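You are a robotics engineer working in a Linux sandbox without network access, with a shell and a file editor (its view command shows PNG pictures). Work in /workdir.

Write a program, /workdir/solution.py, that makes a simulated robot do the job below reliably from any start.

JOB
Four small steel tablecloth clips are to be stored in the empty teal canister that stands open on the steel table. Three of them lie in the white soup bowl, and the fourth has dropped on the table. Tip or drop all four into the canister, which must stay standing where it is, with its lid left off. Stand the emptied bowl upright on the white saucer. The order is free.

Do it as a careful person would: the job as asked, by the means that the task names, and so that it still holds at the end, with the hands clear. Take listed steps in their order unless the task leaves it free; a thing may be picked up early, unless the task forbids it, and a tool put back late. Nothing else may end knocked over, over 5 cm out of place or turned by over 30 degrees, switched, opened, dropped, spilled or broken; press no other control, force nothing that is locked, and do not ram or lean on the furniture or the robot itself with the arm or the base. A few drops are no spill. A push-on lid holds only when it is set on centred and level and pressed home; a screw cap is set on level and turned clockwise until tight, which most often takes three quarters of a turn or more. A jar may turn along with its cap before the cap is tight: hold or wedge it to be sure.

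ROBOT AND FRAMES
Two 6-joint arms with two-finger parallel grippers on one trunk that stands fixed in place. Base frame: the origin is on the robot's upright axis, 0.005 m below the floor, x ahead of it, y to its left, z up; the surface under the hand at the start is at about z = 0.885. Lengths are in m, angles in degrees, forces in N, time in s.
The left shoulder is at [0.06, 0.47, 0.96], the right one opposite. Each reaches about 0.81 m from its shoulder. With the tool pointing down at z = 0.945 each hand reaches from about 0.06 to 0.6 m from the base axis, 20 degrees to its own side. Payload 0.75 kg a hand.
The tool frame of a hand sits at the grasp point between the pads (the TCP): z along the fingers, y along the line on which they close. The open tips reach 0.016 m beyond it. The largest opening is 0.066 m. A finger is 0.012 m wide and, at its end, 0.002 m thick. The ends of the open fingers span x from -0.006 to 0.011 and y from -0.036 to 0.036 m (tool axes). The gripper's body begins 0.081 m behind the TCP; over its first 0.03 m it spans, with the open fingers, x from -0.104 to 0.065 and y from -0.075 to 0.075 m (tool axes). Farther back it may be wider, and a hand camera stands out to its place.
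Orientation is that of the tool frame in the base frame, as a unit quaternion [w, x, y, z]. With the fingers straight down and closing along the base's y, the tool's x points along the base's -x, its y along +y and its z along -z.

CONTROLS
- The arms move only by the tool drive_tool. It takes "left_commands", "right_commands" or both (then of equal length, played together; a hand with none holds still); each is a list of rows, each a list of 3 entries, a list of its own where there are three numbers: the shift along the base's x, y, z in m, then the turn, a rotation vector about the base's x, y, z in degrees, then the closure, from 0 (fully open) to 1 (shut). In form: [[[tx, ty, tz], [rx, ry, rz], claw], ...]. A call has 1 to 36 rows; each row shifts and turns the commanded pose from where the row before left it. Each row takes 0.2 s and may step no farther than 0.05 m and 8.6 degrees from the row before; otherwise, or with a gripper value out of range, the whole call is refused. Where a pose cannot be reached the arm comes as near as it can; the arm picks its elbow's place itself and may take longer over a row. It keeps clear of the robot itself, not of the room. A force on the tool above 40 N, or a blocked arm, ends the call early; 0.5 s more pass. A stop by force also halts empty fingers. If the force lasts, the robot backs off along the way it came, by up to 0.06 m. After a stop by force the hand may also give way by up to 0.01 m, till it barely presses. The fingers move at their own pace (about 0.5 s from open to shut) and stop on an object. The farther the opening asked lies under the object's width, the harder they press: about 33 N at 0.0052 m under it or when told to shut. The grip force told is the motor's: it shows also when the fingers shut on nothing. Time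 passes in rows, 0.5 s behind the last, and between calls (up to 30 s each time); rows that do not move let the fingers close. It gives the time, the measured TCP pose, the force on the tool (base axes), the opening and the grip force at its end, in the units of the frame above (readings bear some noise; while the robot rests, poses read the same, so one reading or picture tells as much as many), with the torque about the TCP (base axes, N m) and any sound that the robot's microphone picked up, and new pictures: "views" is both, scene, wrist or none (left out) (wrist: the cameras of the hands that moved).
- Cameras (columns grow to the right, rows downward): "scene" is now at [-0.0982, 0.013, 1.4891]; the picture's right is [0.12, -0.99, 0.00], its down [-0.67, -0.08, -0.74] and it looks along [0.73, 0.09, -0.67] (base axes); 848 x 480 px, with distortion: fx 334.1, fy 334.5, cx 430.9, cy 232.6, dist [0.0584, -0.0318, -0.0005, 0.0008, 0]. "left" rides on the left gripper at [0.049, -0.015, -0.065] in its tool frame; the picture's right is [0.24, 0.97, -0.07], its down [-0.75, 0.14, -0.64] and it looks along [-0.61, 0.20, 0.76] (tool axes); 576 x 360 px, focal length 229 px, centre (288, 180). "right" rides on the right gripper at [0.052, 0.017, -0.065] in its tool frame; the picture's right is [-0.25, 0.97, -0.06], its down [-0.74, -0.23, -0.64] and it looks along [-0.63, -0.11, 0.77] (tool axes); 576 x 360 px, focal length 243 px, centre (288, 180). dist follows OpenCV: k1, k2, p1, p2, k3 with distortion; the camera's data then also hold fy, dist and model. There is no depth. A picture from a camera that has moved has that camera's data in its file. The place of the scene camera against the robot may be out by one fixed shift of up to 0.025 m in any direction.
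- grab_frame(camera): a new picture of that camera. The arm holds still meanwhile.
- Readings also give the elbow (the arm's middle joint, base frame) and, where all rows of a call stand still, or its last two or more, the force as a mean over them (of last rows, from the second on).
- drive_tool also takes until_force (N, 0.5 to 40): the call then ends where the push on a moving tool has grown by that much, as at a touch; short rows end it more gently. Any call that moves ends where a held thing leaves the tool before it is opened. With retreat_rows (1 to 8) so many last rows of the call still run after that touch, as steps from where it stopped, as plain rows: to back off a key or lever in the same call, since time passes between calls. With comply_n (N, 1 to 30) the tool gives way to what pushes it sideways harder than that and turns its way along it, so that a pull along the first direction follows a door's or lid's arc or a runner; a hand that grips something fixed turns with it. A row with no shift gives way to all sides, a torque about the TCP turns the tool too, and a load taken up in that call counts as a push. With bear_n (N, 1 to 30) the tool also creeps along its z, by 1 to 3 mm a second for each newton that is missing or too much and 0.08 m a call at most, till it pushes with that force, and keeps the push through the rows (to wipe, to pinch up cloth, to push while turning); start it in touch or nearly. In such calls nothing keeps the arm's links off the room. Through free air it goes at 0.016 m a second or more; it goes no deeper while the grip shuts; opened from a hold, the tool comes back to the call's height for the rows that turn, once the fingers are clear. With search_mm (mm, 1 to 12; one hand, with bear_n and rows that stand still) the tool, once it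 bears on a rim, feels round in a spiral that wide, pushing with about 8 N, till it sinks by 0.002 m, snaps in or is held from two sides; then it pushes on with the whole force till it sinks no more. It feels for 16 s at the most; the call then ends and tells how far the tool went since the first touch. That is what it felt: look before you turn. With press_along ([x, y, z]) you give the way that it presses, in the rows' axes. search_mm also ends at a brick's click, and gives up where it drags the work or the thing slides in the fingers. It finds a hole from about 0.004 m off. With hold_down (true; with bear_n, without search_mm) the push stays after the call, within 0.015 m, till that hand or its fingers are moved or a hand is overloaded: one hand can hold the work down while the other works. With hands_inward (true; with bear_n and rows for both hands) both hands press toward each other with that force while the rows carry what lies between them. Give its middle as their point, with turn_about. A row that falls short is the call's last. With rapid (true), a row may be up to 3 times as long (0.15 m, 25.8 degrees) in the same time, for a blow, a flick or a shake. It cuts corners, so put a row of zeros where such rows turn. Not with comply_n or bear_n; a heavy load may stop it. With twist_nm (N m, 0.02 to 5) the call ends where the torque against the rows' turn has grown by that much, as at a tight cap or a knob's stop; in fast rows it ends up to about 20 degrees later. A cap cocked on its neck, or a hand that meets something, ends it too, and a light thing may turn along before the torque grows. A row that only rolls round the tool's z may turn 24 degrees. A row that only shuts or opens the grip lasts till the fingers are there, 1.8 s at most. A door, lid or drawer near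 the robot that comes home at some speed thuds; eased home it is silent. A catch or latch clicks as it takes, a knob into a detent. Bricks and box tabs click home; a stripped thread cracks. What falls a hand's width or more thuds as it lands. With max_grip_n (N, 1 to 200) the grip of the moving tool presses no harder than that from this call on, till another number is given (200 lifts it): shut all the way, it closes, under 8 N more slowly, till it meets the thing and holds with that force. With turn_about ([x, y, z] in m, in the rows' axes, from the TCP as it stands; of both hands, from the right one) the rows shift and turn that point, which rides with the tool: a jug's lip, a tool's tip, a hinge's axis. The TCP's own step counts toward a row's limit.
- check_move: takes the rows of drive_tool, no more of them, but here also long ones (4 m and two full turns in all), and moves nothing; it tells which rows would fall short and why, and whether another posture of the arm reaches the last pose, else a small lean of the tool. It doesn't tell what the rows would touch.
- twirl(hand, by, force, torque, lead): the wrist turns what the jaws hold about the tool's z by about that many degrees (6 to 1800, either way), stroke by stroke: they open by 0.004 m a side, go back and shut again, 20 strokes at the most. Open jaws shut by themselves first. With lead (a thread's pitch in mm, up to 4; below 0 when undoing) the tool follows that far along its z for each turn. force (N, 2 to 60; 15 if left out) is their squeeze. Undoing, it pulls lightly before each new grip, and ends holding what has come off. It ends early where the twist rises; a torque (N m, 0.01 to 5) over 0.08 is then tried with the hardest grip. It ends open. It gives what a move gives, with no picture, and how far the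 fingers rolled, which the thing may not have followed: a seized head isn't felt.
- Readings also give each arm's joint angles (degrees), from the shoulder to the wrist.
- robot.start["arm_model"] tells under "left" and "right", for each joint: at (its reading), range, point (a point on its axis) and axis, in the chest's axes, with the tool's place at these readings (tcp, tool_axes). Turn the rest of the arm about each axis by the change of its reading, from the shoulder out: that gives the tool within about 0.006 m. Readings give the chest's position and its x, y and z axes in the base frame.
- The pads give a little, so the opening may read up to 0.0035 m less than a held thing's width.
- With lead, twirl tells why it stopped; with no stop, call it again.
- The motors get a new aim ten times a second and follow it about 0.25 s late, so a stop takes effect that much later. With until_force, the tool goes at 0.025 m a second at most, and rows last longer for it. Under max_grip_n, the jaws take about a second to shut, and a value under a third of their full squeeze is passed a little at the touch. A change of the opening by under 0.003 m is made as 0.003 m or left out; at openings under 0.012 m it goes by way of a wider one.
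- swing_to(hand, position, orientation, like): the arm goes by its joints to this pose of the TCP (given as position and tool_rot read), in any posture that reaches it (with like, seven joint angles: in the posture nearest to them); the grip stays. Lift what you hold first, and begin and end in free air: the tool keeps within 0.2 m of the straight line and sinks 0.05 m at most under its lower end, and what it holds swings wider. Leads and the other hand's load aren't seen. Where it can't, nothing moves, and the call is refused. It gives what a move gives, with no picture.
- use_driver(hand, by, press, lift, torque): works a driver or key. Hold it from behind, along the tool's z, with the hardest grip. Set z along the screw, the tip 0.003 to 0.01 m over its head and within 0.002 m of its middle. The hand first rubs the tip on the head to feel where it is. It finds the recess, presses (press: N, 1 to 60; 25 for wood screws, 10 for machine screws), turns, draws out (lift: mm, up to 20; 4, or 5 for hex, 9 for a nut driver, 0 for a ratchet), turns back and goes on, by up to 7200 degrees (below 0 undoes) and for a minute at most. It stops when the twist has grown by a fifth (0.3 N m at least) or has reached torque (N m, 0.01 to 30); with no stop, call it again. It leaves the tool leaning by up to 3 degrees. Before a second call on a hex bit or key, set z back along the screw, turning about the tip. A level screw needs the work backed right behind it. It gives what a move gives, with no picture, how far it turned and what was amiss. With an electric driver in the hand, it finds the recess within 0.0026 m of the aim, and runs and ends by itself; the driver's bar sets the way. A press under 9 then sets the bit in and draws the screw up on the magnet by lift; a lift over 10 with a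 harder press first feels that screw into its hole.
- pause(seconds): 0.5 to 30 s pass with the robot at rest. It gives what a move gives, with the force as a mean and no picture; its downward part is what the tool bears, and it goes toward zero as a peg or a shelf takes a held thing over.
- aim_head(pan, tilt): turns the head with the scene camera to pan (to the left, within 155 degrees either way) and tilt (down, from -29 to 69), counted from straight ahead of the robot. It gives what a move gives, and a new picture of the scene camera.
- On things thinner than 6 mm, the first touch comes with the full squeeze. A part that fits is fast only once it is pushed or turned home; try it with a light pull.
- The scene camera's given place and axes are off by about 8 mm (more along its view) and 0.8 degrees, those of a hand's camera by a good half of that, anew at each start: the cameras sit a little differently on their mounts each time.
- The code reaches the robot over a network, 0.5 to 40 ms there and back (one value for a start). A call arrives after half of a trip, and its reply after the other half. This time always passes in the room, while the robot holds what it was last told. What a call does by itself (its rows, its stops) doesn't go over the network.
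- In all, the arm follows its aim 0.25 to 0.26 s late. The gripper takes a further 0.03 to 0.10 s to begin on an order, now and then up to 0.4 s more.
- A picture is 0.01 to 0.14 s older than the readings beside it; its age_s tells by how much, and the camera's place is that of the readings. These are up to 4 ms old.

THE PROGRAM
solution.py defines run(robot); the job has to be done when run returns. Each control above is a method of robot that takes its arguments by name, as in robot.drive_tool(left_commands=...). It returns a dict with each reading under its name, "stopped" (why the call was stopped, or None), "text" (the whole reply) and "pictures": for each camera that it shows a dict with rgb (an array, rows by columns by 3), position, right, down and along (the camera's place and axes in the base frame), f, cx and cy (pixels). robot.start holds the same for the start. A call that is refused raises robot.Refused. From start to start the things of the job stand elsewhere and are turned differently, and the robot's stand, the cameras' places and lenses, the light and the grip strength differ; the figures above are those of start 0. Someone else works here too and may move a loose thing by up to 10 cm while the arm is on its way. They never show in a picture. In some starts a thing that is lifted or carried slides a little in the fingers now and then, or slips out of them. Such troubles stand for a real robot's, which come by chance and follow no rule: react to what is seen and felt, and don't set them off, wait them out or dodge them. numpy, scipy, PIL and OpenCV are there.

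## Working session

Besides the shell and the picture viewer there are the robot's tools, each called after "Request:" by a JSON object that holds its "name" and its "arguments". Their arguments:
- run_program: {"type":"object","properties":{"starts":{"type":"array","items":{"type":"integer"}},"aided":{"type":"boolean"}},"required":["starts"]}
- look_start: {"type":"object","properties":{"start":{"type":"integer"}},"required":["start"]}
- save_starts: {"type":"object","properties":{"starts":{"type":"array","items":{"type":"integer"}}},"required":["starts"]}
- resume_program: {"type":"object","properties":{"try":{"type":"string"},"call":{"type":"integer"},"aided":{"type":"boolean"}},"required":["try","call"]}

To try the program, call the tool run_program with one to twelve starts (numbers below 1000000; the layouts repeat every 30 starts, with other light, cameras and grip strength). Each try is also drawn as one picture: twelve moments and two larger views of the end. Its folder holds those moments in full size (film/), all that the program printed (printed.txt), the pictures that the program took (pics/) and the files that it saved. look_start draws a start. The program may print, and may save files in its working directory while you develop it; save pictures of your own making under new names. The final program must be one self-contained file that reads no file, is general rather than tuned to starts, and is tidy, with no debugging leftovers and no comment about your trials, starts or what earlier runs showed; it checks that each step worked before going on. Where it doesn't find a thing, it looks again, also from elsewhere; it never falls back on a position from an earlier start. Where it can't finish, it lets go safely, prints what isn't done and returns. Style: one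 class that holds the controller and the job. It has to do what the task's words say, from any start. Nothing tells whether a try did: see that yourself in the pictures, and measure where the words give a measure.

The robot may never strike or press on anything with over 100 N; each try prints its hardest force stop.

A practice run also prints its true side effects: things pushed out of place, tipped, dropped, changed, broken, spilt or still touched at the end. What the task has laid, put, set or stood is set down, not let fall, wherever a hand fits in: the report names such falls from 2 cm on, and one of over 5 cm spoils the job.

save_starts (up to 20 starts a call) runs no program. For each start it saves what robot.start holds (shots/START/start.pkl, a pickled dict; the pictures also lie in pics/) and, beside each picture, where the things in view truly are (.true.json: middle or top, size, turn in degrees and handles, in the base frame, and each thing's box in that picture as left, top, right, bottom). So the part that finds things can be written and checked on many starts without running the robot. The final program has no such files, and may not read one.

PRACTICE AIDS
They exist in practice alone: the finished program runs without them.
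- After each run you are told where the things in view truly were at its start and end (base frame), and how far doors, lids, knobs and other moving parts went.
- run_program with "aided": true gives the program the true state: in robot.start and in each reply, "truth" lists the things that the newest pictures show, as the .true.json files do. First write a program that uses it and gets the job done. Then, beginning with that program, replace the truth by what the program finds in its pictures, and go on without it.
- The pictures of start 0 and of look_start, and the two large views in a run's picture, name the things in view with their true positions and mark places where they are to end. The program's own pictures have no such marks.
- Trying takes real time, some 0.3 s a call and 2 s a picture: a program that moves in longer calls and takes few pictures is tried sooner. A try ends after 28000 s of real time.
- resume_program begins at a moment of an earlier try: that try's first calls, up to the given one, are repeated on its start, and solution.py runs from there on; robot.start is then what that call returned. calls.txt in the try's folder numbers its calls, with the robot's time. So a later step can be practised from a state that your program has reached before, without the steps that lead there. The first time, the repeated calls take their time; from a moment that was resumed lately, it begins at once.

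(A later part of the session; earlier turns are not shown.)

```bash
cd /workdir && cat src/c_vision.py src/d_clips.py
```

```text
    # ---------------------------------------------------------------- pictures

    def view(self, name, reading):
        """A picture with its features and the arms' readings at that moment."""
        picture = reading["pictures"][name]
        red, green, blue = cv2.split(cv2.GaussianBlur(np.float32(picture["rgb"]) / 255, (0, 0), 0.6))
        features = {"dark": -np.sqrt(red), "teal": green + blue - 2 * red,
                    "white": np.minimum(np.minimum(red, green), blue)}
        return SimpleNamespace(name=name, picture=picture, features=features,
                               joints={hand: self.read_joints(hand, self.reading) for hand in SHOULDER},
                               gaps={hand: self.gap(hand) for hand in SHOULDER})

    def look(self, *names):
        return [self.view(name, self.robot.grab_frame(camera=name)) for name in names]

    def camera(self, view, errors=None):
        """Where the camera of a view truly was."""
        error = (errors or self.errors)[view.name]
        position = np.asarray(view.picture["position"], float)
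        axes = np.column_stack([view.picture[key] for key in ("right", "down", "along")])
        if view.name == "scene":
            position, axes = position + error[:3], twist(error[3:]) @ axes
        else:
            joints = view.joints[view.name]
            (read_tcp, tcp), (read_axes, tool) = forward(view.name, [joints, joints + error[:6]])
            position = tcp + tool @ ((position - read_tcp) @ read_axes + error[6:9])
            axes = tool @ twist(error[9:]) @ read_axes.T @ axes
        return SimpleNamespace(position=position, axes=axes, lens=view.picture)

    @staticmethod
    def blot(mask, camera, points):
        """Mark the convex outline of these points in a mask."""
        pixels = np.clip(project(camera, points), -9000, 9000)
        cv2.fillConvexPoly(mask, cv2.convexHull(np.rint(pixels).astype(np.int32)), 1)

    def finger_mask(self, hand, gap):
        """What its own fingers hide from a hand's camera."""
        mount = self.mounts[hand]
        mask = np.zeros(mount.lens["rgb"].shape[:2], np.uint8)
        slack = 0.003 if hand in self.hands else 0.006
        wedge = np.vstack([grid([-slack, 0.008 + slack], [-slack, 0.002 + slack], [0.015 + slack]),
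                           grid([-0.015 - slack, 0.028 + slack], [-slack, 0.024 + slack], [-0.035, -0.06])])
        for side in (1, -1):
            self.blot(mask, mount, (wedge + [0, gap / 2, 0]) * [1, side, 1] - self.errors[hand][6:9])
        return mask

    def pose(self, name, view):
        """Foot and axes of a round thing at the moment of a view."""
        if self.holds(name):
            hand = self.held.hand
            tcp, axes = forward(hand, view.joints[hand] + self.errors[hand][:6])
            return tcp + axes @ self.held.foot, axes @ self.held.axes
        return self.places[name], np.eye(3)

    def hidden(self, view, things):
        """Mask of the arms and of these round things."""
        camera = self.camera(view)
        if view.name == "scene":
            mask = np.zeros(view.picture["rgb"].shape[:2], np.uint8)
        else:
            mask = self.finger_mask(view.name, view.gaps[view.name])
        ball = np.vstack([ring(1, 0, 8), ring(0.7, 0.7, 8), ring(0.7, -0.7, 8), UP, -UP])
        for hand in set(SHOULDER) - {view.name}:
            middles, radii = self.balls(hand, view.joints[hand] + self.errors[hand][:6], view.gaps[hand])
            for middle, radius in zip(middles, radii):
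                if (middle - camera.position) @ camera.axes[:, 2] > 2 * radius:
                    self.blot(mask, camera, middle + (radius + 0.003) * ball)
        for name in things:
            foot, axes = self.pose(name, view)
            skin = np.vstack([ring(radius + 0.003, height) for radius, height in PROFILE[name]])
            if (foot - camera.position) @ camera.axes[:, 2] > 0:
                self.blot(mask, camera, foot + skin @ axes.T)
        return mask > 0

    def uncovered(self, view, name):
        """The features that show a round thing, NaN where something else may be in the way."""
        carried = self.holds("bowl")
        others = {"canister": ["bowl"] if carried else [], "bowl": [] if carried else ["canister"],
                  "saucer": ["canister", "bowl"]}[name]
        mask = self.hidden(view, [other for other in others if other in self.places])
        return {arc[2]: np.where(mask, np.float32("nan"), view.features[arc[2]]) for arc in OUTLINE[name]}

    # ---------------------------------------------------------------- round things

    @staticmethod
    def outline(name, camera, feet, axes, count):
        """For many poses, arc by arc: own points, their pixels, outward normals and weights."""
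        eye = apply(np.swapaxes(axes, -1, -2), camera.position - feet)
        share = (np.arange(count) + 0.5) * 2 / count - 1
        for radius, height, feature, sign, part in OUTLINE[name]:
            toward = heading(eye)[:, None]
            flare = np.tan(np.radians(BOWL_FLARE)) * (eye[:, 2] - height) if name == "bowl" else 0
            half = np.degrees(np.arccos(np.clip((radius + flare) / span(eye), 0, 1)))[:, None]
            if part == "near":
                angle, weight, rise = toward + half * share, half / 90, 1
            elif part == "far":
                angle, weight, rise = toward + 180 + (180 - half) * share, 2 - half / 90, 1
            else:
                angle, weight, rise = toward + half * np.sign(share), half / 90, np.abs(share)
            cos, sin = np.cos(np.radians(angle)), np.sin(np.radians(angle))
            out = np.stack([cos, sin, 0 * cos], -1)
            along = UP if part == "sides" else np.stack([-sin, cos, 0 * cos], -1)
            own = radius * out + np.multiply.outer(height * rise, UP)
            pixels, ahead, outside = (project(camera, feet[:, None] + points @ np.swapaxes(axes, -1, -2))
                                      for points in (own, own + 1e-4 * along, own + 1e-4 * out))
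            normal = (ahead - pixels)[..., ::-1] * [1, -1]
            normal /= np.linalg.norm(normal, axis=-1, keepdims=True) + 1e-12
            normal *= np.sign(np.sum(normal * (outside - pixels), -1, keepdims=True))
            yield feature, sign, own, pixels, normal, np.broadcast_to(weight, angle.shape)

    def contrast(self, name, camera, features, feet, axes, blur):
        """For many poses, how well the outline stands out, give or take blur metres."""
        depth = np.maximum((feet - camera.position) @ camera.axes[:, 2], 0.05)
        step = np.maximum(1.5, blur * camera.lens["f"] / depth)[:, None, None]
        total = 0
        for feature, sign, _, pixels, normal, weight in self.outline(name, camera, feet, axes, 12):
            image = features[feature]
            rise = sign * (sample(image, pixels - step * normal) - sample(image, pixels + step * normal))
            total = total + np.mean(weight * np.nan_to_num(np.clip(rise / 0.18, -0.2, 1) - 0.3), 1)
        return total / len(OUTLINE[name])

    def edges(self, name, camera, features, foot, axes, reach):
        """Edges within reach pixels of an outline, as rows (own point, pixel, normal, weight),
        and how many points of the outline are in view."""
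        rows, in_view = [], 0
        steps = np.arange(-reach - 1.5, reach + 1.6, 0.5)
        for feature, sign, *arrays in self.outline(name, camera, foot[None], axes[None], 26):
            own, pixels, normal, weight = (array[0] for array in arrays)
            profile = sign * sample(features[feature], pixels[:, None] + steps[:, None] * normal[:, None])
            seen = np.isfinite(profile[:, np.abs(steps) < 2]).all(1) & (weight > 0.25)
            drop, offsets = np.nan_to_num(profile[:, :-4] - profile[:, 4:]), steps[2:-2]
            best = (drop * (1 - 0.3 * (offsets / reach) ** 2))[:, 1:-1].argmax(1) + 1
            before, peak, after = (drop[np.arange(len(best)), best + k] for k in (-1, 0, 1))
            fine = np.clip(0.25 * (before - after) / np.minimum(before - 2 * peak + after, -1e-6), -0.5, 0.5)
            found = pixels + normal * (offsets[best] + fine)[:, None]
            rows.append(np.c_[own, found, normal, np.minimum(1, peak / 0.12)][seen & (peak > 0.035)])
            in_view += seen.sum()
        return np.vstack(rows), in_view

    @staticmethod
    def misfit(camera, edges, foot, axes):
        """Weighted pixels between found edges and the outline at a pose."""
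        pixels = project(camera, foot + edges[:, :3] @ axes.T)
        return np.sum((pixels - edges[:, 3:5]) * edges[:, 5:7], 1) * edges[:, 7]

    def refine(self, name, looks, pose_of, values, spread, blur):
        """Fit the values of pose_of to the edges. Gives the pose, the outline points in view
        and the share of them that the pictures bear out."""
        for reach in (2 * blur, blur, 0.003):
            foot, axes = pose_of(values)
            found = []
            for camera, features in looks:
                per_mm = camera.lens["f"] / max((foot - camera.position) @ camera.axes[:, 2], 0.05) / 1000
                edges, in_view = self.edges(name, camera, features, foot, axes, max(2, 1000 * reach * per_mm))
                found.append((camera, edges, in_view, max(1, 1.5 * per_mm)))

            def misfits(values):
                pose = pose_of(values)
                return np.concatenate([self.misfit(camera, edges, *pose) / scale for camera, edges, _, scale in found])

            values = solve(misfits, values, spread)
        weights = np.concatenate([edges[:, 7] for _, edges, _, _ in found])
        agreeing = np.sum(np.abs(misfits(values)) < weights)
        in_view = sum(count for _, _, count, _ in found)
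        foot, axes = pose_of(values)
        return SimpleNamespace(foot=foot, axes=axes, in_view=in_view, agreeing=agreeing,
                               support=agreeing / max(in_view, 22))

    def fit(self, name, views, pose_of, trials, spread, blur):
        """Refine the most promising of the trial values for pose_of till one fits well."""
        looks = [(self.camera(view), self.uncovered(view, name)) for view in views]
        score = sum(self.contrast(name, *look, *pose_of(trials), blur) for look in looks)
        score -= 0.01 * np.sum((trials / spread) ** 2, 1)
        feet, fits = pose_of(trials)[0], []
        while len(fits) < 12 and score.max() > -np.inf and not (fits and fits[-1].support > 0.9):
            best = score.argmax()
            fits.append(self.refine(name, looks, pose_of, trials[best], spread, blur))
            score[np.linalg.norm(feet - feet[best], axis=1) < 5 * blur] = -np.inf
        return max(fits, key=lambda found: found.support)

    def find(self, name, views, about, within, loose=False):
        """Search for a round thing that stands near a point. A loose fit also lets it lean
        and rise, for a camera that is not yet calibrated."""
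        spread = np.array([1, 1, 0.02, 3, 3] if loose else [1, 1, 0.004 if name == "bowl" else 0.0003, 0.2, 0.2])
        steps = np.arange(-within, within + 1e-6, 0.006)

        def pose_of(values):
            return about + values[..., :3], turn(0, values[..., 3]) @ turn(1, values[..., 4])

        return self.fit(name, views, pose_of, grid(steps, steps, [0], [0], [0]), spread, 0.007 if loose else 0.004)

    def edge_directions(self, view):
        """For each pixel, the doubled direction across its edge as a complex number shorter than 1."""
        shades = np.log(cv2.GaussianBlur(np.float32(view.picture["rgb"]) / 255, (0, 0), 0.8) + 0.1)
        slopes = np.mean((cv2.Scharr(shades, -1, 1, 0) + 1j * cv2.Scharr(shades, -1, 0, 1)) ** 2, -1) / 32 ** 2
        edges = slopes / (cv2.dilate(np.abs(slopes), np.ones((5, 5))) + 0.012 ** 2)
        return np.complex64(edges * ~self.hidden(view, []))

    def alignment(self, camera, edges, feet, axes, blur):
        """For many poses of the bowl, how much of its outline has an edge along it, whether the
        light side lies inward or outward."""
        width = max(1, blur * camera.lens["f"] / np.linalg.norm(feet.mean(0) - camera.position))
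        edges = width * cv2.GaussianBlur(edges[..., None].view(np.float32), (0, 0), width)
        total = 0
        for *_, pixels, normal, weight in self.outline("bowl", camera, feet, axes, 20):
            along = np.nan_to_num(sample(edges, pixels)) @ [1, 1j] * (normal @ [1, -1j]) ** 2
            total = total + np.mean(weight * np.clip(along.real, 0, 0.8), 1)
        return total

    # ---------------------------------------------------------------- calibration

    def find_things(self, view):
        """Find the round things anywhere before the robot in a view of the head's camera."""
        self.places = {}
        about, within = np.array([0.55, 0.0, self.table]), 0.51
        for name in PROFILE:
            found = self.find(name, [view], about, within, loose=True)
            if found.support < 0.85:
                continue
            eye = self.camera(view).position
            rim = found.foot + HEIGHT[name] * found.axes[:, 2]
            rim += (rim - eye) * (self.table + HEIGHT[name] - rim[2]) / (rim - eye)[2]
            self.places[name] = rim - HEIGHT[name] * UP

    def adjust(self, sightings):
        """Fit the errors of joints and cameras, the places and the table to all edges at once."""
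        arm = [1.0, 1.0, 1.2, 3, 3, 3, 0.006, 0.004, 0.007, 0.35, 0.35, 0.35]
        spread = np.r_[arm, arm, [0.018] * 3, [0.6] * 3, 0.015, [1.0, 1.0] * len(self.places)]

        def unpack(values):
            errors = {"left": values[:12], "right": values[12:24], "scene": values[24:30]}
            feet = [np.append(place, NOMINAL_TABLE + values[30]) for place in values[31:].reshape(-1, 2)]
            return errors, dict(zip(self.places, feet))

        def misfits(values):
            errors, places = unpack(values)
            parts = []
            for view, seen in sightings:
                camera = self.camera(view, errors)
                parts += [self.misfit(camera, edges, places[name], np.eye(3)) for name, edges in seen.items()]
            return np.concatenate(parts)

        values = np.concatenate([self.errors[key] for key in ("left", "right", "scene")]
                                + [[self.table - NOMINAL_TABLE]] + [foot[:2] for foot in self.places.values()])
        values = solve(misfits, values, spread / 1.5)
        self.errors, self.places = unpack(values)
        self.table = NOMINAL_TABLE + values[30]

    def calibrate(self, views):
        """Work from the canister, which is hard to mistake, to all outlines. Tells for each
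        camera what share of the outlines in its views then agrees."""
        sightings = [(view, {}) for view in views]
        for names, within in ((["canister"], 0.09), (list(self.places)[1:], 0.036)):
            for view, seen in sightings:
                for name in self.places if view.name == "scene" else names:
                    found = self.find(name, [view], self.places[name], within, loose=True)
                    if found.support > 0.55 and found.in_view > 30:
                        seen[name], _ = self.edges(name, self.camera(view), self.uncovered(view, name),
                                                   found.foot, found.axes, 2)
            self.adjust(sightings)
        for reach in (4, 2):
            counts = {view.name: np.zeros(2) for view in views}
            for view, seen in sightings:
                camera = self.camera(view)
                for name, foot in self.places.items():
                    edges, in_view = self.edges(name, camera, self.uncovered(view, name), foot, np.eye(3), reach)
                    seen[name] = edges
                    close = np.abs(self.misfit(camera, edges, foot, np.eye(3))) < 1.2 * edges[:, 7]
                    counts[view.name] += close.sum(), in_view
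            self.adjust(sightings)
        return {name: agreeing / max(in_view, 100) for name, (agreeing, in_view) in counts.items()}

    # ---------------------------------------------------------------- clips in pictures

    def table_map(self, view):
        """A view laid out on the table. Each cell holds the doubled direction of its edge, as a
        complex number shorter than 1, how well it is seen, and its tint. Soft shadows and
        edges between colours count for little."""
        camera = self.camera(view)
        rays = MAP_CELLS + (self.table + CLIP_WIDTH / 2) * UP - camera.position
        rgb = cv2.GaussianBlur(np.float32(view.picture["rgb"]) / 255, (0, 0), 0.6)
        rgb[self.hidden(view, self.places)] = np.nan
        rgb = cv2.GaussianBlur(sample(rgb, project(camera, rays + camera.position)), (3, 3), 0.6)
        red, green, blue = cv2.split(np.log(rgb + 0.08))
        coarseness = np.hypot(1, np.linalg.norm(rays, axis=-1) / camera.lens["f"] / MAP_STEP)
        slopes = np.array([(cv2.Scharr(layer, -1, 0, 1) + 1j * cv2.Scharr(layer, -1, 1, 0)) * coarseness / 32
                           for layer in ((red + green + blue) / 3, 3 * (red - green), 1.5 * (green - blue))])
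        seen = np.isfinite(slopes[0]) & (span(rays) < -2 * rays[..., 2])
        slopes = np.where(seen, slopes, 0)
        shade, tint = np.abs(slopes[0]), np.linalg.norm(slopes[1:], axis=0)
        sharp = np.maximum(0, shade - 0.7 * cv2.GaussianBlur(shade, (0, 0), 0.005 / MAP_STEP))
        noise = max(0.012, 2 * np.percentile(np.append(shade[seen], 0), 30))
        edges = np.exp(2j * np.angle(slopes[0])) * sharp ** 2 / (sharp ** 2 + noise ** 2 + 0.4 * tint ** 2)
        return SimpleNamespace(eye=camera.position, edges=np.complex64(edges), tint=red - green,
                               worth=np.float32(seen / coarseness ** 2))

    def from_front_edge(self, points):
        """How far points lie behind the last long straight edge before the canister."""
        ys = np.linspace(-0.4, 0.4, 200)
        lines = grid(np.arange(0.15, self.places["canister"][0], MAP_STEP), np.arange(-0.2, 0.2, 0.004))
        cells = np.stack(np.broadcast_arrays(ys, lines[:, :1] + lines[:, 1:] * ys), -1) - MAP_CELLS[0, 0, 1::-1]
        strength = np.nan_to_num(sample(self.overview.edges.real.copy(), cells / MAP_STEP)).mean(1)
        offset, slope = lines[np.argmax((strength > 0.45) * (lines[:, 0] + 0.02 * strength))] * (strength.max() > 0.45)
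        return points[..., 0] - offset - slope * points[..., 1]

    def free_places(self, radius):
        """Places with bare table all round, those that both arms reach best first."""
        chart, cells = self.overview, MAP_CELLS[::8, ::8] + self.table * UP
        inside = self.from_front_edge(MAP_CELLS)
        bare = (chart.worth > 0) & (inside > 0)
        steel = np.median(chart.tint[bare & (span(MAP_CELLS - self.places["canister"]) < 0.18)])
        bare &= (np.abs(chart.tint - steel) < 0.15) & (cv2.GaussianBlur(np.abs(chart.edges), (0, 0), 5) < 0.15)
        free = cv2.distanceTransform(np.uint8(bare), cv2.DIST_L2, 5)[::8, ::8] * MAP_STEP > radius
        for name in ("canister", "saucer"):
            free &= span(cells - self.places[name]) > radius + 0.1
        return sorted(cells[free], key=lambda place: max(span(place - point) for point in SHOULDER.values()))

    @staticmethod
    def busy_spots(maps):
        """Places where edges of several directions lie by themselves, the likeliest first."""
        total, worth = 0, 0.05
        for chart in maps:
            amount = np.abs(chart.edges)
            layers = cv2.resize(np.dstack([chart.edges.real, chart.edges.imag, amount, chart.worth]), None,
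                                fx=0.25, fy=0.25, interpolation=cv2.INTER_AREA)
            near, around = (cv2.GaussianBlur(layers, (0, 0), blur / MAP_STEP / 4) for blur in (0.014, 0.04))
            total = total + near[..., 3] * (near[..., 2] - 0.6 * span(near) - around[..., 2])
            worth = worth + near[..., 3]
        busy = total / worth
        peaks = (busy == cv2.dilate(busy, np.ones((7, 7)))) & (busy > 0.015)
        return MAP_CELLS[2::4, 2::4][peaks][np.argsort(-busy[peaks])]

    def match_clip(self, maps, feet, faces, yaws, sizes):
        """The pose of a clip whose edges show best and end where they should. Faces 0 and 1
        lie flat; the others stand on a strip."""
        lying = np.concatenate([turn(0, [0, 180]), turn(0, 90) @ turn(2, 270 - CLIP_OUTWARD)])
        face, yaw, size = grid(faces, yaws, sizes).T
        axes = turn(2, yaw) @ lying[face.astype(int)]
        rise = np.outer(size * np.where(face < 2, CLIP_WIDTH / 2, CLIP_INRADIUS), UP)
        strips = np.diff(CLIP_CORNERS, axis=0)
        share, side = grid([-0.45, -0.25, 0.12, 0.31, 0.5, 0.69, 0.88, 1.25, 1.45], [-0.5, 0.5]).T
        on_strip = np.abs(share - 0.5) < 0.5
        own = CLIP_CORNERS[:3, None] + share[:, None] * strips[:, None] + np.outer(side * CLIP_WIDTH, UP)
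        points = np.einsum("h,hij,skj->hski", size, axes, own) + rise[:, None, None] - CLIP_WIDTH / 2 * UP
        total, worth = np.zeros((len(feet), len(axes), 3)), 0.06
        for chart in maps:
            ray = feet.mean(0) + CLIP_WIDTH / 2 * UP - chart.eye
            flatten = np.vstack([np.eye(2), -ray[:2] / ray[2]])
            cells = (feet - MAP_CELLS[0, 0])[:, None, :2] + (points @ flatten).reshape(-1, 2)
            cells = np.float32(cells[..., ::-1] / MAP_STEP)
            seen = cv2.remap(chart.worth, cells, None, cv2.INTER_NEAREST).reshape(total.shape + (-1,))
            if not seen.any():
                continue
            edges = cv2.remap(chart.edges[..., None].view(np.float32), cells, None, cv2.INTER_LINEAR)
            along = np.einsum("hij,sj->hsi", axes, strips) @ flatten @ [1, 1j]
            across = np.complex64(-along.conj() ** 2 / (np.abs(along) ** 2 + 1e-4))
            agreement = seen * (edges.view(np.complex64).reshape(seen.shape) * across[..., None]).real
            total += agreement[..., on_strip].mean(-1) - np.maximum(agreement[..., ~on_strip], 0).mean(-1)
            worth = worth + seen[..., on_strip].mean(-1)
        score = 0.6 * (total / worth).mean(-1) + 0.4 * (total / worth).min(-1) - 0.05 * (face > 1)
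        at, best = np.unravel_index(score.argmax(), score.shape)
        return SimpleNamespace(foot=feet[at], middle=feet[at] + rise[best], axes=axes[best], face=face[best],
                               yaw=yaw[best], size=size[best], score=score[at, best])

    def fit_clip(self, maps, about):
        """The clip that best fits the pictures near a place."""
        steps, fine = np.arange(-0.018, 0.019, 0.003), np.arange(-0.003, 0.0031, 0.001)
        feet = grid(steps + about[0], steps + about[1], [self.table])
        clips = []
        for faces in ([0], [1], [2, 3, 4]):
            clip = self.match_clip(maps, feet, faces, np.arange(0, 360, 12), [1])
            clips.append(self.match_clip(maps, clip.foot + grid(fine, fine, [0]), [clip.face],
                                         clip.yaw + np.arange(-9, 10, 3), [0.92, 1, 1.08]))
        return max(clips, key=lambda clip: clip.score)
```

```bash
cd /workdir && cat src/e_looking.py src/z_dev.py
```

```text
    # ---------------------------------------------------------------- looking about

    def viewpoints(self, hand, target, near, far, room=0.05):
        """Postures in which a hand's camera has a point in view, and the camera's places."""
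        mount = self.mounts[hand]
        yaw, lean, roll, right, down, distance = self.rng.uniform(
            [-180, 0, -180, -0.5, -0.45, near], [180, 80, 180, 0.5, -0.1, far], (8000, 6)).T
        axes = turn(2, yaw) @ turn(1, 180 - lean) @ turn(2, roll)
        rays = np.c_[right, down, np.ones(len(yaw))] @ mount.axes.T
        eyes = target - apply(axes, rays) * (distance / np.linalg.norm(rays, axis=1))[:, None]
        joints = inverse(hand, eyes - axes @ mount.position, axes)
        keep = np.flatnonzero((freedom(joints) > 3) & (joints[:, 2] > 40) & (np.abs(joints[:, 3]) < 110))[:700]
        keep = keep[self.clearance(hand, joints[keep], OPEN) > room]
        return joints[keep], eyes[keep]

    def in_sight(self, hand, joints, points):
        """Which points a hand's camera would see from each posture."""
        mount, (tcp, axes) = self.mounts[hand], forward(hand, joints)
        eyes = (tcp + axes @ mount.position)[:, None]
        pixels = project(SimpleNamespace(position=eyes, axes=axes @ mount.axes, lens=mount.lens), points)
        seen = sample(np.float32(self.finger_mask(hand, self.gap(hand))), pixels) == 0
        canister = self.places["canister"]
        for height in canister[2] + np.linspace(0.02, HEIGHT["canister"], 5):
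            share = (height - points[:, 2]) / (eyes - points)[..., 2]
            crossing = points + share[..., None] * (eyes - points)
            seen &= (share < 0.01) | (span(crossing - canister) > RADIUS["canister"])
        return seen

    def look_from(self, hand, joints):
        self.travel(hand, joints)
        return self.look(hand)[0]

    def rims(self):
        return np.vstack([foot + ring(RADIUS[name], HEIGHT[name], 8) for name, foot in self.places.items()])

    def survey(self, hand):
        """Views of the round things from postures that differ as much as possible."""
        target = self.places["canister"] + 0.08 * UP
        joints, eyes = self.viewpoints(hand, target, 0.22, 0.5, room=0.07)
        high = forward(hand, joints)[0][:, 2] > self.table + HEIGHT["canister"] + 0.07
        joints, eyes = joints[high], eyes[high]
        if len(joints) < 6:
            return []
        sight = self.in_sight(hand, joints, self.rims())
        worth = sight.mean(1) * sight[:, :8].mean(1) ** 2 / np.linalg.norm(eyes - target, axis=1) ** 0.5
        scaled = joints / [30, 30, 30, 45, 35, 70]
        chosen = [worth.argmax()]
        while len(chosen) < 6:
            chosen.append(np.argmax(worth * cdist(scaled, scaled[chosen]).min(1)))
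        views = [self.look_from(hand, posture) for posture in sorted(joints[chosen], key=lambda q: q[5])]
        self.travel(hand, REST)
        return views

    def get_bearings(self):
        """Find the round things and calibrate the arms and cameras on them."""
        self.hands = []
        self.park()
        for pan, tilt in ((0, 45), (25, 40), (-25, 40)):
            self.reading = self.robot.aim_head(pan=pan, tilt=tilt)
            self.reading = self.robot.pause(seconds=0.5)
            views = self.look("scene")
            self.find_things(views[0])
            if "canister" in self.places and len(self.places) > 1:
                break
        if "canister" not in self.places:
            raise RuntimeError("the canister is not to be seen")
        for hand in SHOULDER:
            views += self.survey(hand)
        agreement = self.calibrate(views)
        if self.follow(list(self.places), self.look("scene")) > 0.006 or agreement["scene"] < 0.7:
            raise RuntimeError("the pictures do not agree; something may have been moved")
        self.hands = [hand for hand in SHOULDER if agreement.get(hand, 0) > 0.65]
        for name in set(PROFILE) - set(self.places):
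            found = self.find(name, views[1::3], self.places["canister"], 0.45)
            if found.support < 0.7:
                self.hands = []
                raise RuntimeError(f"the {name} is not to be seen")
            self.places[name] = found.foot
        if not self.hands:
            raise RuntimeError("neither hand's camera agrees with the head's")

    def on_saucer(self):
        return len(self.places) == len(PROFILE) and span(self.places["bowl"] - self.places["saucer"]) < 0.018

    def note_place(self, name, foot):
        self.places[name] = np.append(foot[:2], self.table)
        if name == "bowl" and self.on_saucer():
            self.places[name][2] += SAUCER_WELL

    def follow(self, names, views, within=0.132):
        """Bring the places of these things up to date. Gives the farthest that one has moved."""
        moved = 0
        for name in names:
            place = self.places[name]
            found = there = self.find(name, views, place, 0.012)
            if there.agreeing < max(6, 0.75 * there.in_view):
                found = max(there, self.find(name, views, place, within), key=lambda fit: fit.support)
            if found.support > (0.6 if span(found.foot - place) < 0.02 else 0.75):
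                moved = max(moved, span(found.foot - place))
                self.note_place(name, found.foot)
            elif there.in_view > 30:
                raise RuntimeError(f"the {name} is no longer where it stood")
        return moved

    def take_stock(self):
        """With the arms out of the way, see where everything stands now."""
        self.park()
        views = self.look("scene")
        self.follow(list(PROFILE), views, within=0.3)
        self.overview = self.table_map(views[0])

    def watch(self, hand, paths):
        """Post the other hand where its camera overlooks the work, out of the way of these paths."""
        other = OTHER[hand]
        if other not in self.hands:
            return
        points = np.vstack([self.rims(), self.places["canister"] + ring(0.1, 0.22, 8)])
        joints, eyes = self.viewpoints(other, points.mean(0), 0.33, 0.65, room=0.09)
        working = self.balls(hand, np.vstack(paths), OPEN)[0][:, ::3].reshape(-1, 3)
        idle = self.balls(other, joints, OPEN)[0][:, ::3]
        apart = cdist(idle.reshape(-1, 3), working).min(1).reshape(idle.shape[:2]).min(1)
        keep = apart > 0.22
        if keep.any():
            rays = eyes[keep] - points.mean(0)
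            worth = (self.in_sight(other, joints[keep], points).mean(1) - 0.5 * np.linalg.norm(rays, axis=1)
                     + np.minimum(rays[:, 2], 0.33))
            self.travel(other, joints[keep][worth.argmax()])

    def close_ups(self, target, radius, slant, count):
        """Views of a patch, each from another side and with about this slant from the vertical."""
        options = []
        for hand in self.hands:
            joints, eyes = self.viewpoints(hand, target, 0.15, 0.3, room=0.035)
            if len(joints):
                rays = eyes - target
                sight = self.in_sight(hand, joints, target + np.vstack([ring(radius, 0, 12), ring(radius / 2, 0, 8)]))
                cost = (np.abs(np.degrees(np.arctan2(span(rays), rays[:, 2])) - slant) / 40 - 4 * sight.mean(1)
                        + 4 * np.linalg.norm(rays, axis=1))
                options.append((hand, joints, rays / np.linalg.norm(rays, axis=1)[:, None], cost))
        if not options:
            raise RuntimeError("no hand can look at that place")
        hand, joints, rays, cost = min(options, key=lambda option: option[3].min() - len(option[3]) / 3000)
        views = []
        for _ in range(count):
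            best = np.argmin(cost + np.abs(joints - self.joints(hand)).max(1) / 300)
            views.append(self.look_from(hand, joints[best]))
            cost = cost + 2 * np.maximum(0, 0.6 - np.linalg.norm(rays - rays[best], axis=1))
        return views

    def look_into(self, name):
        """The square millimetres that clips cover on the floor of the bowl or the canister, as
        spots from its middle. Steel is darker than the one and lighter than the other."""
        view, = self.close_ups(self.places[name] + HEIGHT[name] * UP, RADIUS[name] + 0.008, 0, 1)
        if self.follow([name], [view] + self.look("scene")) > 0.02:
            raise RuntimeError(f"the {name} has been moved")
        camera, foot = self.camera(view), self.places[name]
        steps = np.arange(-0.07, 0.07, 0.001)
        cells = grid(steps, steps, [0.02]).reshape(len(steps), -1, 3)
        grey = np.float32(view.picture["rgb"]).mean(-1) / 255
        grey[self.hidden(view, {"canister"} - {name})] = np.nan
        shade = np.log(sample(grey, project(camera, foot + cells)) + 0.05) * (1 if name == "bowl" else -1)
        rays = camera.position - foot - cells
        at_rim = cells + rays * (HEIGHT[name] - cells[..., 2:]) / rays[..., 2:]
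        inside = (span(at_rim) < RADIUS[name] - 0.008) & (span(cells) < RADIUS[name]) & np.isfinite(shade)
        if inside[span(cells) < 0.045].mean() < (0.55 if name == "bowl" else 0.2):
            raise RuntimeError(f"too little of the {name}'s inside is in view")
        shade = np.where(inside, shade, -9).astype(np.float32)
        lines = cv2.morphologyEx(shade, cv2.MORPH_BLACKHAT, cv2.getStructuringElement(cv2.MORPH_ELLIPSE, (13, 13)))
        self.park()
        return cells[inside & (lines > 0.3)]

    def search_table(self):
        """What looks like clips on the table, the clearest first, from views of all three cameras."""
        canister, eye = self.places["canister"], self.overview.eye
        points = grid(np.arange(0.2, 0.75, 0.04), canister[1] + np.arange(-0.44, 0.45, 0.04), [self.table])
        behind = span(points + (eye - points) * 0.1 / (eye[2] - self.table) - canister) < 0.1
        need = (1 + 3 * behind) / (1 + (span(points - canister) / 0.3) ** 4)
        maps = [self.overview]
        for hand in self.hands:
            joints, eyes = self.viewpoints(hand, canister + [0.05, 0, 0], 0.3, 0.55, room=0.07)
            if not len(joints):
                continue
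            rays = eyes[:, None] - points
            sight = self.in_sight(hand, joints, points) * (span(rays) < 1.5 * rays[..., 2])
            sight = sight / (1 + (np.linalg.norm(rays, axis=-1) / 0.45) ** 2)
            for _ in range(2):
                best = np.argmax(sight @ need * (1 - np.abs(joints - self.joints(hand)).max(1) / 600))
                maps.append(self.table_map(self.look_from(hand, joints[best])))
                need = need * (1 - sight[best]) ** 2
                sight[np.linalg.norm(eyes - eyes[best], axis=1) < 0.1] *= 0.3
            self.travel(hand, REST)
        spots = self.busy_spots(maps)
        nearest = np.min([span(spots - shoulder) for shoulder in SHOULDER.values()], 0)
        spots = spots[(span(spots - canister) < 0.55) & (nearest < REACH) & (self.from_front_edge(spots) > 0)]
        clips = sorted((self.fit_clip(maps, spot) for spot in spots[:12]), key=lambda clip: -clip.score)
        return [clip for clip in clips if clip.score > CLIP_HINT]



import pickle, time, traceback, copy
class Spy:
    def __init__(s, robot):
        s.r = robot; s.start = robot.start; s.Refused = robot.Refused; s.log = [dict(robot.start)]; s.job = None
        s.out = open('trace.txt', 'w')
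    def say(s, *a):
        print('[%d]' % (len(s.log) - 1), *a, file=s.out, flush=True)
    def __getattr__(s, name):
        def call(**k):
            o = getattr(s.r, name)(**k); j = s.job
            e = dict(o); e['call'] = name; e['args'] = k
            e['stack'] = [f.name for f in traceback.extract_stack() if hasattr(ClipJob, f.name)]
            e['state'] = copy.deepcopy({a: getattr(j, a) for a in ('errors', 'hands', 'table', 'places', 'held', 'opening', 'trend', 'leads', 'bowl_full', 'dropped', 'pours', 'handovers')})
            s.log.append(e)
            odd = [l for l in o['text'].split('\n') if l.startswith('heard') or 'reach' in l]
            if o.get('stopped') or odd: s.say('   !', o.get('stopped'), odd)
            return o
        return call
def brief(x):
    if isinstance(x, np.ndarray): return str(np.round(x, 3).tolist()) if x.size < 8 else 'arr%s' % (x.shape,)
    if isinstance(x, (float, np.floating)): return '%.4f' % x
    if isinstance(x, SimpleNamespace):
        return x.name if hasattr(x, 'picture') else '<' + ' '.join(k + '=' + brief(v) for k, v in vars(x).items() if k in ('hand', 'foot', 'support', 'in_view', 'score', 'face', 'yaw')) + '>'
    if isinstance(x, (list, tuple)): return '[' + ','.join(map(brief, x)) + ']'
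    if isinstance(x, dict): return '{' + ','.join(k + ':' + brief(v) for k, v in x.items()) + '}'
    return str(x)
def main(job, spy):
    job.run()
def run(robot):
    spy = Spy(robot); job = spy.job = ClipJob(spy)
    def wrap(name):
        f = getattr(job, name)
        def g(*a, **k):
            t = time.process_time()
            if name in loud: spy.say('>', name)
            try: r = f(*a, **k)
            except Exception as e:
                spy.say('  X', name, repr(e)); raise
            if name == 'drive':
                if len(a[1]): spy.say('    drive', spy.log[-1]['stack'][-3], a[0], 'err', np.round((job.tool(a[0])[0] - forward(a[0], a[1][-1])[0]) * 1000, 1), np.round(job.joints(a[0]) - a[1][-1], 1), 'h %.3f' % (job.tool(a[0])[0][2] - job.table), 'gap', job.gap(a[0]), 'F %.0f' % np.linalg.norm(job.reading[a[0] + '_ft_force']))
            elif name == 'fit':
                if job.hands: spy.say('   fit', a[0], brief(a[1]), brief(r))
            elif name == 'grip': spy.say('   grip', a, job.gap(a[0]), job.reading[a[0] + '_grasp_force'])
            elif name == 'fit_clip':
                if r.score > .15: spy.say('   clip', brief(r))
            elif name not in loud: spy.say('  ', name, brief(r), '%.1fs' % (time.process_time() - t))
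            return r
        setattr(job, name, g)
    loud = 'get_bearings take_bowl pour stand_bowl take_clip drop_clip let_go give_up hand_over confirm_clip'.split()
    for n in loud + 'drive fit grip calibrate follow check_hold hold_is_poor look_into search_table fit_clip plan_bowl plan_pinch'.split(): wrap(n)
    try: main(job, spy)
    except Exception: spy.say(traceback.format_exc()); print(traceback.format_exc()[-700:])
    finally: pickle.dump(spy.log, open('log.pkl', 'wb'))
```

```bash
cd /workdir && cat src/f_job.py
```

```text
    # ---------------------------------------------------------------- the bowl

    @staticmethod
    def bowl_in_hand(hand, foot, axes):
        """A hold on the bowl, given its foot and axes in the tool's frame."""
        skin = np.vstack([ring(radius, height, 10) for radius, height in PROFILE["bowl"]])
        return SimpleNamespace(name="bowl", hand=hand, foot=foot, axes=axes, skin=foot + skin @ axes.T,
                               middle=foot + 0.025 * axes[:, 2])

    def wall_hold(self, hand, lean):
        """The fingers astride the wall on the bowl's x axis, leaning along it with the camera below."""
        tool = turn(1, GRIP_FLARE) @ turn(2, 90 * np.sign(lean)) @ turn(1, 180 - abs(lean))
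        return self.bowl_in_hand(hand, -GRIP_POINT @ tool, tool.T)

    @staticmethod
    def posture(held, feet, axes):
        """Joint angles that bring the held bowl to these poses."""
        tool = axes @ held.axes.T
        return inverse(held.hand, feet - tool @ held.foot, tool)

    def plan_standing(self, held, foot, clips=(), tilts=(0,), lifting=True):
        """The best path that lowers a held thing to a place, and its rating. The fingers keep away
        from clips in the bowl; but clips that have jammed are to be tipped the other way."""
        yaw, tilt = grid(np.arange(0, 360, 7.5), tilts).T
        sideways = turn(2, heading(foot - SHOULDER[held.hand])) @ [0, -1, 0]
        axes = twist(np.outer(tilt, sideways)) @ turn(2, yaw)
        feet = foot + [0.075 * upward(held.hand, foot, 0.4), 0.025 * UP, 0 * UP]
        paths = self.posture(held, feet, axes[:, None])
        rating = self.strength(held, paths, self.ease(held.hand, paths, WALL_OPENING, held.middle[None]), lifting)
        rating /= (1 + tilt / 5) * (1 + np.abs(paths[:, 0] - self.joints(held.hand)).max(1) / 600)
        if len(clips) and self.pours:
            rating *= 0.6 + 0.4 * np.cos(np.radians(yaw - heading(clips.mean(0))))
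        elif len(clips):
            rating /= 1 + np.exp(-(cdist(0.055 * axes[:, :2, 0], clips[:, :2]) / 0.022) ** 2).sum(1) / 120
        return paths[rating.argmax()], rating.max()

    def pour_path(self, held, bearing, lip, angles, extra=0.0):
        """Joint angles that tip the bowl toward a bearing over its rim's point at the angle lip."""
        bearing, lip = np.asarray(bearing)[..., None], np.asarray(lip)[..., None]
        rise = HEIGHT["canister"] + extra + np.interp(angles, *LIP_RISE)
        back = np.interp(angles, *LIP_BACK)[:, None] * turn(2, bearing)[..., 0]
        spout = self.places["canister"] - back + np.outer(rise, UP)
        spout += upward(held.hand, self.places["canister"], np.interp(angles, *LIP_APPROACH)[:, None]) - UP
        tipped = turn(2, bearing) @ turn(1, angles)
        return self.posture(held, spout - tipped @ [RADIUS["bowl"], 0, HEIGHT["bowl"]], tipped @ turn(2, -lip))

    def plan_pour(self, held, start):
        """The best bearing and lip for an arm that comes from a posture, and their rating."""
        bearing, lip = grid(np.arange(0, 360, 10), np.arange(135, 226, 15)).T
        paths = self.pour_path(held, bearing, lip, np.linspace(0, POUR_END, 10))
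        rating = self.strength(held, paths, self.ease(held.hand, paths, 0.006, np.zeros((0, 3))))
        rating /= 1 + ((lip - 180) / 70) ** 2 + np.abs(paths[:, 0] - start).max(1) / 300
        return bearing[rating.argmax()], lip[rating.argmax()], rating.max()

    def plan_placing(self, held):
        return self.plan_standing(held, self.places["saucer"] + SAUCER_WELL * UP, tilts=(0, 4, 8, 12), lifting=False)

    def plan_bowl(self, clips):
        """Choose a hold that serves for taking, tipping and standing the bowl, or as far as it goes."""
        options = []
        for hand in self.hands:
            for lean in (-46, -38, -30, -20, 20, 30, 38, 46):
                held = self.wall_hold(hand, lean)
                taking, rating = self.plan_standing(held, self.places["bowl"], clips, tilts=(0, 6))
                if rating <= 0:
                    continue
                later = [self.plan_placing(held)]
                if len(clips):
                    bearing, lip, pour_rating = self.plan_pour(held, taking[0])
                    later.append((self.pour_path(held, bearing, lip, np.linspace(0, POUR_END, 10)), pour_rating))
                worth = 1
                for _, later_rating in later:
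                    worth = max(worth * later_rating, self.least_rating())
                paths = [taking] + [path for path, later_rating in later if later_rating > 0]
                options.append((rating * worth * (1 - abs(lean) / 200), held, paths))
        if not options:
            raise RuntimeError("no arm can take the bowl")
        return max(options, key=lambda option: option[0])[1:]

    def take_bowl(self, clips):
        held, paths = self.plan_bowl(clips)
        hand, grasp = held.hand, paths[0][-1]
        self.watch(hand, paths)
        tcp, axes = forward(hand, grasp)
        hover, near = inverse(hand, tcp - np.outer([0.075, 0.04], axes[:, 2]), axes)
        self.grip(hand, WALL_OPENING)
        self.travel(hand, hover)
        if self.follow(["bowl", "canister"], self.look("scene", *set(self.hands) - {hand})) > 0.006:
            raise RuntimeError("something has been moved")
        self.glide(hand, near, 0.008)
        self.settle(hand, near)
        self.glide(hand, grasp, 0.006)
        self.settle(hand, grasp)
        self.grip(hand, 0)
        if not LEAST_GAP["bowl"] < self.gap(hand) < 0.012:
            raise RuntimeError("the fingers did not close on the bowl's wall")
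        self.held, self.way_back, self.bowl_stood = held, paths[0], False
        self.glide(hand, paths[0][1], 0.005)
        self.glide(hand, paths[0][0], 0.01)
        self.check_work([])

    def check_hold(self, views):
        """Measure how the bowl lies in the fingers, by drawing poses ever closer about the best
        ones. Gives how far that is from what was thought."""
        held = self.held
        tcp, tool = self.tool(held.hand)
        looks = [(self.camera(view), self.edge_directions(view)) for view in views]
        best = np.zeros((1, 6))
        for scatter, blur in ((1, 0.004), (0.5, 0.003), (0.3, 0.002), (0.2, 0.002), (0.1, 0.0015), (0.05, 0.0015)):
            values = best[self.rng.integers(len(best), size=2500)] + scatter * self.rng.normal(size=(2500, 6))
            axes = held.axes @ twist(values[:, 3:] * [9, 9, 0])
            feet = apply(axes, held.foot @ held.axes + values[:, :3] * [0.004, 0.007, 0.011])
            score = sum(self.alignment(*look, tcp + feet @ tool.T, tool @ axes, blur) for look in looks)
            order = np.argsort(0.015 * np.sum(values ** 2, 1) - score)
            best = values[order[:40]]
        self.held = self.bowl_in_hand(held.hand, feet[order[0]], axes[order[0]])
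        return np.linalg.norm(self.held.skin - held.skin, axis=1).max()

    def check_work(self, names):
        """See whether a held bowl has slid or one of these things has been moved, and how far."""
        hand = self.held.hand
        if self.holds("clip"):
            return self.follow(names, self.look("scene", hand))
        views = self.look("scene", *self.hands)
        return max(self.check_hold(views), self.follow(names, [view for view in views if view.name != hand]))

    def hold_is_poor(self, leniency=0.0):
        """Whether the bowl has slid too far toward the fingertips; after fresh holds, less will do."""
        bite = HEIGHT["bowl"] - (FINGERTIP - self.held.foot) @ self.held.axes[:, 2]
        return bite < LEAST_BITE - leniency - 0.003 * self.handovers

    def pour(self):
        hand = self.held.hand
        for _ in range(3):
            bearing, lip, rating = self.plan_pour(self.held, self.joints(hand))
            if rating <= self.least_rating() or self.hold_is_poor():
                return self.hand_over(nearby=self.hold_is_poor())
            self.travel(hand, self.pour_path(self.held, bearing, lip, [0], 0.012)[0])
            if self.check_work(["canister"]) < 0.02 and not self.hold_is_poor():
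                break
        else:
            raise RuntimeError("the bowl does not stay as it is in the fingers")
        stages = [0, 25, 50, 65, 80, 95, 115, POUR_END]
        for start, end in zip(stages, stages[1:]):
            path = self.pour_path(self.held, bearing, lip, np.arange(start, end + 1, 2.5))
            self.settle(hand, path[0], 0.006)
            self.drive(hand, path)
            if end == 50 and (self.check_work(["canister"]) > 0.025 or self.hold_is_poor(0.005)):
                raise RuntimeError("the bowl has slid or the canister has been moved")
        self.drive(hand, [path[-1]] * 4)
        self.bowl_full, self.pours, self.handovers = None, self.pours + 1, 0
        self.drive(hand, self.pour_path(self.held, bearing, lip, np.arange(POUR_END, -1, -5), 0.018))
        self.check_work([])

    def carry(self, plan, names, least):
        """Bring the held thing to the start of a planned path, planning anew if it slides or one
        of these things is moved. Gives the path, or None if it is not rated above least."""
        path, rating = plan()
        for _ in range(4):
            if rating <= least:
                return None
            self.travel(self.held.hand, path[0])
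            self.check_work(names)
            path, rating = plan()
            if rating > least / 2 and np.abs(path[0] - self.joints(self.held.hand)).max() < 14:
                return path
        raise RuntimeError(f"the {self.held.name} does not get over its place")

    def stand_bowl(self):
        if self.hold_is_poor(0.007):
            return self.hand_over(nearby=True)
        path = self.carry(lambda: self.plan_placing(self.held), ["saucer"], self.least_rating())
        if path is None:
            return self.hand_over()
        self.set_down(path)
        self.bowl_stood, self.handovers = True, 0

    def lower(self, hand, goal):
        """Let the tool sink to a posture, and on till something bears what it holds."""
        aim, axes = forward(hand, goal)
        for _ in range(7):
            before = self.tool(hand)[0][2]
            try:
                self.glide(hand, inverse(hand, np.append(aim[:2], min(aim[2], before - 0.007)), axes), 0.003)
            except RuntimeError:
                if not self.held:
                    raise
                if before > aim[2] + 0.007:
                    continue
            if before - self.tool(hand)[0][2] < 0.003:
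                break
        if abs(self.tool(hand)[0][2] - aim[2]) > 0.02:
            raise RuntimeError(f"the {self.held.name} does not come to rest at the right height")

    def set_down(self, path):
        """Lower the held thing along a path, let go and draw back."""
        hand = self.held.hand
        self.travel(hand, path[0])
        self.glide(hand, path[1], 0.008)
        self.settle(hand, path[1], 0.006)
        self.lower(hand, path[2])
        tcp, axes = self.tool(hand)
        self.forget_hold()
        self.leads[hand] = self.lead(hand, self.joints(hand))
        for _ in range(2):
            self.grip(hand, self.gap(hand) + 0.011)
        self.glide(hand, inverse(hand, tcp - 0.075 * axes[:, 2], axes), 0.007)

    def least_rating(self):
        """Below this, a move is better left to a fresh hold; less so once that has been tried."""
        return 0.2 / 4 ** self.handovers

    def hand_over(self, nearby=False):
        """Set the held thing down to be taken afresh: close by, or where both hands reach it,
        or else the way it came."""
        self.handovers += 1
        hand, bowl = self.held.hand, self.holds("bowl")
        places = self.free_places(0.062 if bowl else 0.05)[::3] + [self.places["bowl"]] * bowl
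        if nearby:
            tcp, axes = self.tool(hand)
            places.sort(key=lambda place: span(tcp + axes @ self.held.foot - place))
        for place in places[:30]:
            path = self.carry(lambda: self.plan_standing(self.held, place, lifting=not nearby), [], 0.3)
            if path is not None:
                return self.set_down(path)
        tcp, axes = forward(hand, self.way_back)
        sunk = self.table - (tcp[-1] + self.held.skin @ axes[-1].T)[:, 2].min()
        self.set_down(inverse(hand, tcp + max(0, sunk) * UP, axes))

    # ---------------------------------------------------------------- loose clips

    def plan_drop(self, hand, middle):
        """The best path that brings a held clip's middle over the canister, and its rating."""
        mouth = self.places["canister"] + HEIGHT["canister"] * UP
        lean, roll = grid(np.arange(0, 71, 10), np.arange(-90, 91, 30)).T
        axes = turn(2, heading(mouth - SHOULDER[hand])) @ turn(1, 180 - lean) @ turn(2, roll)
        heights = np.c_[np.full(len(lean), 0.07), 0.005 + 0.03 * np.sin(np.radians(lean))]
        paths = inverse(hand, (mouth - axes @ middle)[:, None] + heights[..., None] * UP, axes[:, None])
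        rating = self.ease(hand, paths, CLIP_OPENING) / (1 + (lean / 50) ** 2 * (1 + np.abs(roll) / 45) + np.abs(roll) / 900)
        return paths[rating.argmax()], rating.max()

    def plan_pinch(self, clip, hands):
        """Hand, path and opening for taking a clip: a lying one by a strip, a standing one across."""
        if clip.face < 2:
            outward = turn(2, CLIP_OUTWARD)[..., 0]
            points = clip.foot + clip.size * CLIP_PINCHES @ clip.axes.T
            across, opening = heading(outward @ clip.axes.T), CLIP_OPENING
        else:
            points, across, opening = clip.foot[None], heading(clip.axes[:, 2])[None], CLIP_OPENING + CLIP_WIDTH
        strip, flip, lean, cant = grid(range(len(points)), [-90, 90], np.arange(-40, 41, 10), [-16, -8, 0, 8, 16]).T
        strip = strip.astype(int)
        axes = turn(2, across[strip] + flip) @ turn(0, cant) @ turn(1, 180 - lean)
        tips = points[strip] + np.outer(0.002 + 0.003 * np.abs(lean) / 40 + 0.003 * np.abs(cant) / 16, UP)
        tcps = (tips - axes @ FINGERTIP)[:, None] + np.outer([0.075, 0.022, 0], UP)
        tcps[:, 0] -= 0.022 * axes[..., 0]
        options = []
        for hand in hands:
            paths = inverse(hand, tcps, axes[:, None])
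            rating = self.ease(hand, paths, opening) / (1 + (lean / 40) ** 2 + (cant / 12) ** 2
                                                        + np.abs(paths[:, 0] - self.joints(hand)).max(1) / 300)
            dropping = max(self.plan_drop(hand, FINGERTIP)[1], self.least_rating())
            if rating.max() > 0:
                options.append((rating.max() * dropping, hand, paths[rating.argmax()], opening))
        if not options:
            raise RuntimeError("a clip lies where no hand can take it to the canister")
        return max(options, key=lambda option: option[0])[1:]

    def confirm_clip(self, hint):
        """The clip at a place as seen from close by, or None if there is none."""
        maps = [self.table_map(view) for view in self.close_ups(hint.middle, 0.05, 28, 2)]
        clip = self.fit_clip(maps, hint.foot)
        if clip.score > CLIP_SCORE:
            return clip
        self.no_clips.append(hint.foot)
        self.park()
        return None

    def take_clip(self, clip):
        hand, path, opening = self.plan_pinch(clip, self.hands)
        self.travel(OTHER[hand], REST)
        self.grip(hand, opening)
        views = [self.look_from(hand, path[0])] + self.look("scene")
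        steps = np.arange(-0.002, 0.0021, 0.001)
        still = self.match_clip([self.table_map(view) for view in views], clip.foot + grid(steps, steps, [0]),
                                [clip.face], [clip.yaw], [clip.size])
        if still.score < CLIP_HINT or self.follow(["canister"], views) > 0.01:
            raise RuntimeError("something has been moved")
        self.glide(hand, path[1], 0.008)
        self.settle(hand, path[1], 0.002)
        self.glide(hand, path[2], 0.004)
        self.settle(hand, path[2], 0.002)
        self.grip(hand, 0)
        if self.gap(hand) < LEAST_GAP["clip"]:
            raise RuntimeError("the fingers missed the clip")
        tcp, axes = self.tool(hand)
        skin = (clip.middle + clip.size * CLIP_CORNERS @ clip.axes.T - tcp) @ axes
        self.held = SimpleNamespace(name="clip", hand=hand, foot=(clip.foot - tcp) @ axes, axes=axes.T,
                                    skin=skin, middle=skin.mean(0))
        self.way_back = path
        self.glide(hand, path[1], 0.005)
        self.lift(hand, HEIGHT["canister"] + 0.07)

    def drop_clip(self):
        hand = self.held.hand
        path = self.carry(lambda: self.plan_drop(hand, self.held.middle), ["canister"], self.least_rating())
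        if path is None:
            return self.hand_over()
        self.travel(hand, path[0])
        self.glide(hand, path[1], 0.01)
        self.settle(hand, path[1], 0.004)
        self.held, thuds = None, self.thuds
        self.grip(hand, self.gap(hand) + CLIP_OPENING)
        if self.thuds == thuds:
            self.grip(hand, 0.01)
            self.grip(hand, 0.036)
        self.glide(hand, path[0], 0.01)
        self.dropped += 1

    # ---------------------------------------------------------------- the job

    def let_go(self):
        """Set down what is held, and bring the hands up from the table."""
        if self.held:
            self.hand_over(nearby=True)
        for hand in SHOULDER:
            if self.opening[hand] == 0:
                self.grip(hand, min(OPEN, self.gap(hand) + 0.02))
            self.lift(hand, 0.13)

    def next_step(self):
        """Do what is due. Tells whether nothing was left to do."""
        if not self.hands:
            self.get_bearings()
        elif self.holds("clip"):
            self.drop_clip()
        elif self.holds("bowl") and self.bowl_full:
            self.pour()
        elif self.holds("bowl"):
            self.stand_bowl()
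        else:
            self.take_stock()
            return not (self.see_to_bowl() or self.see_to_table())
        return False

    def see_to_bowl(self):
        """Take the bowl unless it has been stood empty on the saucer. Tells whether it was taken."""
        if self.bowl_full is False and self.bowl_stood and self.on_saucer():
            return False
        clips = self.look_into("bowl")
        self.bowl_full = len(clips) > CLIP_AREA
        if self.bowl_full or not (self.bowl_stood and self.on_saucer()):
            self.take_bowl(clips if self.bowl_full else ())
        return self.holds("bowl")

    def see_to_table(self):
        """Take a clip from the table. Tells whether there was one."""
        for hint in self.search_table():
            doubts = sum(span(hint.foot - place) < 0.025 for place in self.no_clips)
            clip = doubts < (1 if self.dropped else 2) and self.confirm_clip(hint)
            if clip:
                self.take_clip(clip)
                return True
        if not self.dropped:
            raise RuntimeError("the clip on the table is not to be seen")
        return False

    def run(self):
        failures = in_a_row = 0
        for _ in range(45):
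            try:
                if in_a_row and (not self.held or in_a_row % 3 == 0):
                    self.let_go()
                if self.next_step():
                    return self.finish()
                in_a_row = 0
            except self.troubles as trouble:
                print("Trying again:", trouble)
                failures, in_a_row = failures + 1, in_a_row + 1
                if failures > 14:
                    break
        self.give_up()

    def finish(self):
        print("The bowl stands empty on the saucer, and no clip is to be seen on the table.")
        try:
            if len(self.look_into("canister")) < CLIP_AREA:
                print("Not confirmed: no clips show in the canister.")
        except self.troubles as trouble:
            print("Not confirmed:", trouble)
            self.withdraw()

    def withdraw(self):
        try:
            self.let_go()
            self.park()
        except self.troubles as trouble:
            print("The hands are not clear:", trouble)

    def give_up(self):
        self.withdraw()
        if self.bowl_full is not False:
            print("Not done: the bowl has not been seen empty.")
        if not self.on_saucer():
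            print("Not done: the bowl does not stand on the saucer.")
        print("Not done: a clip may still lie outside the canister.")


def run(robot):
    ClipJob(robot).run()
```

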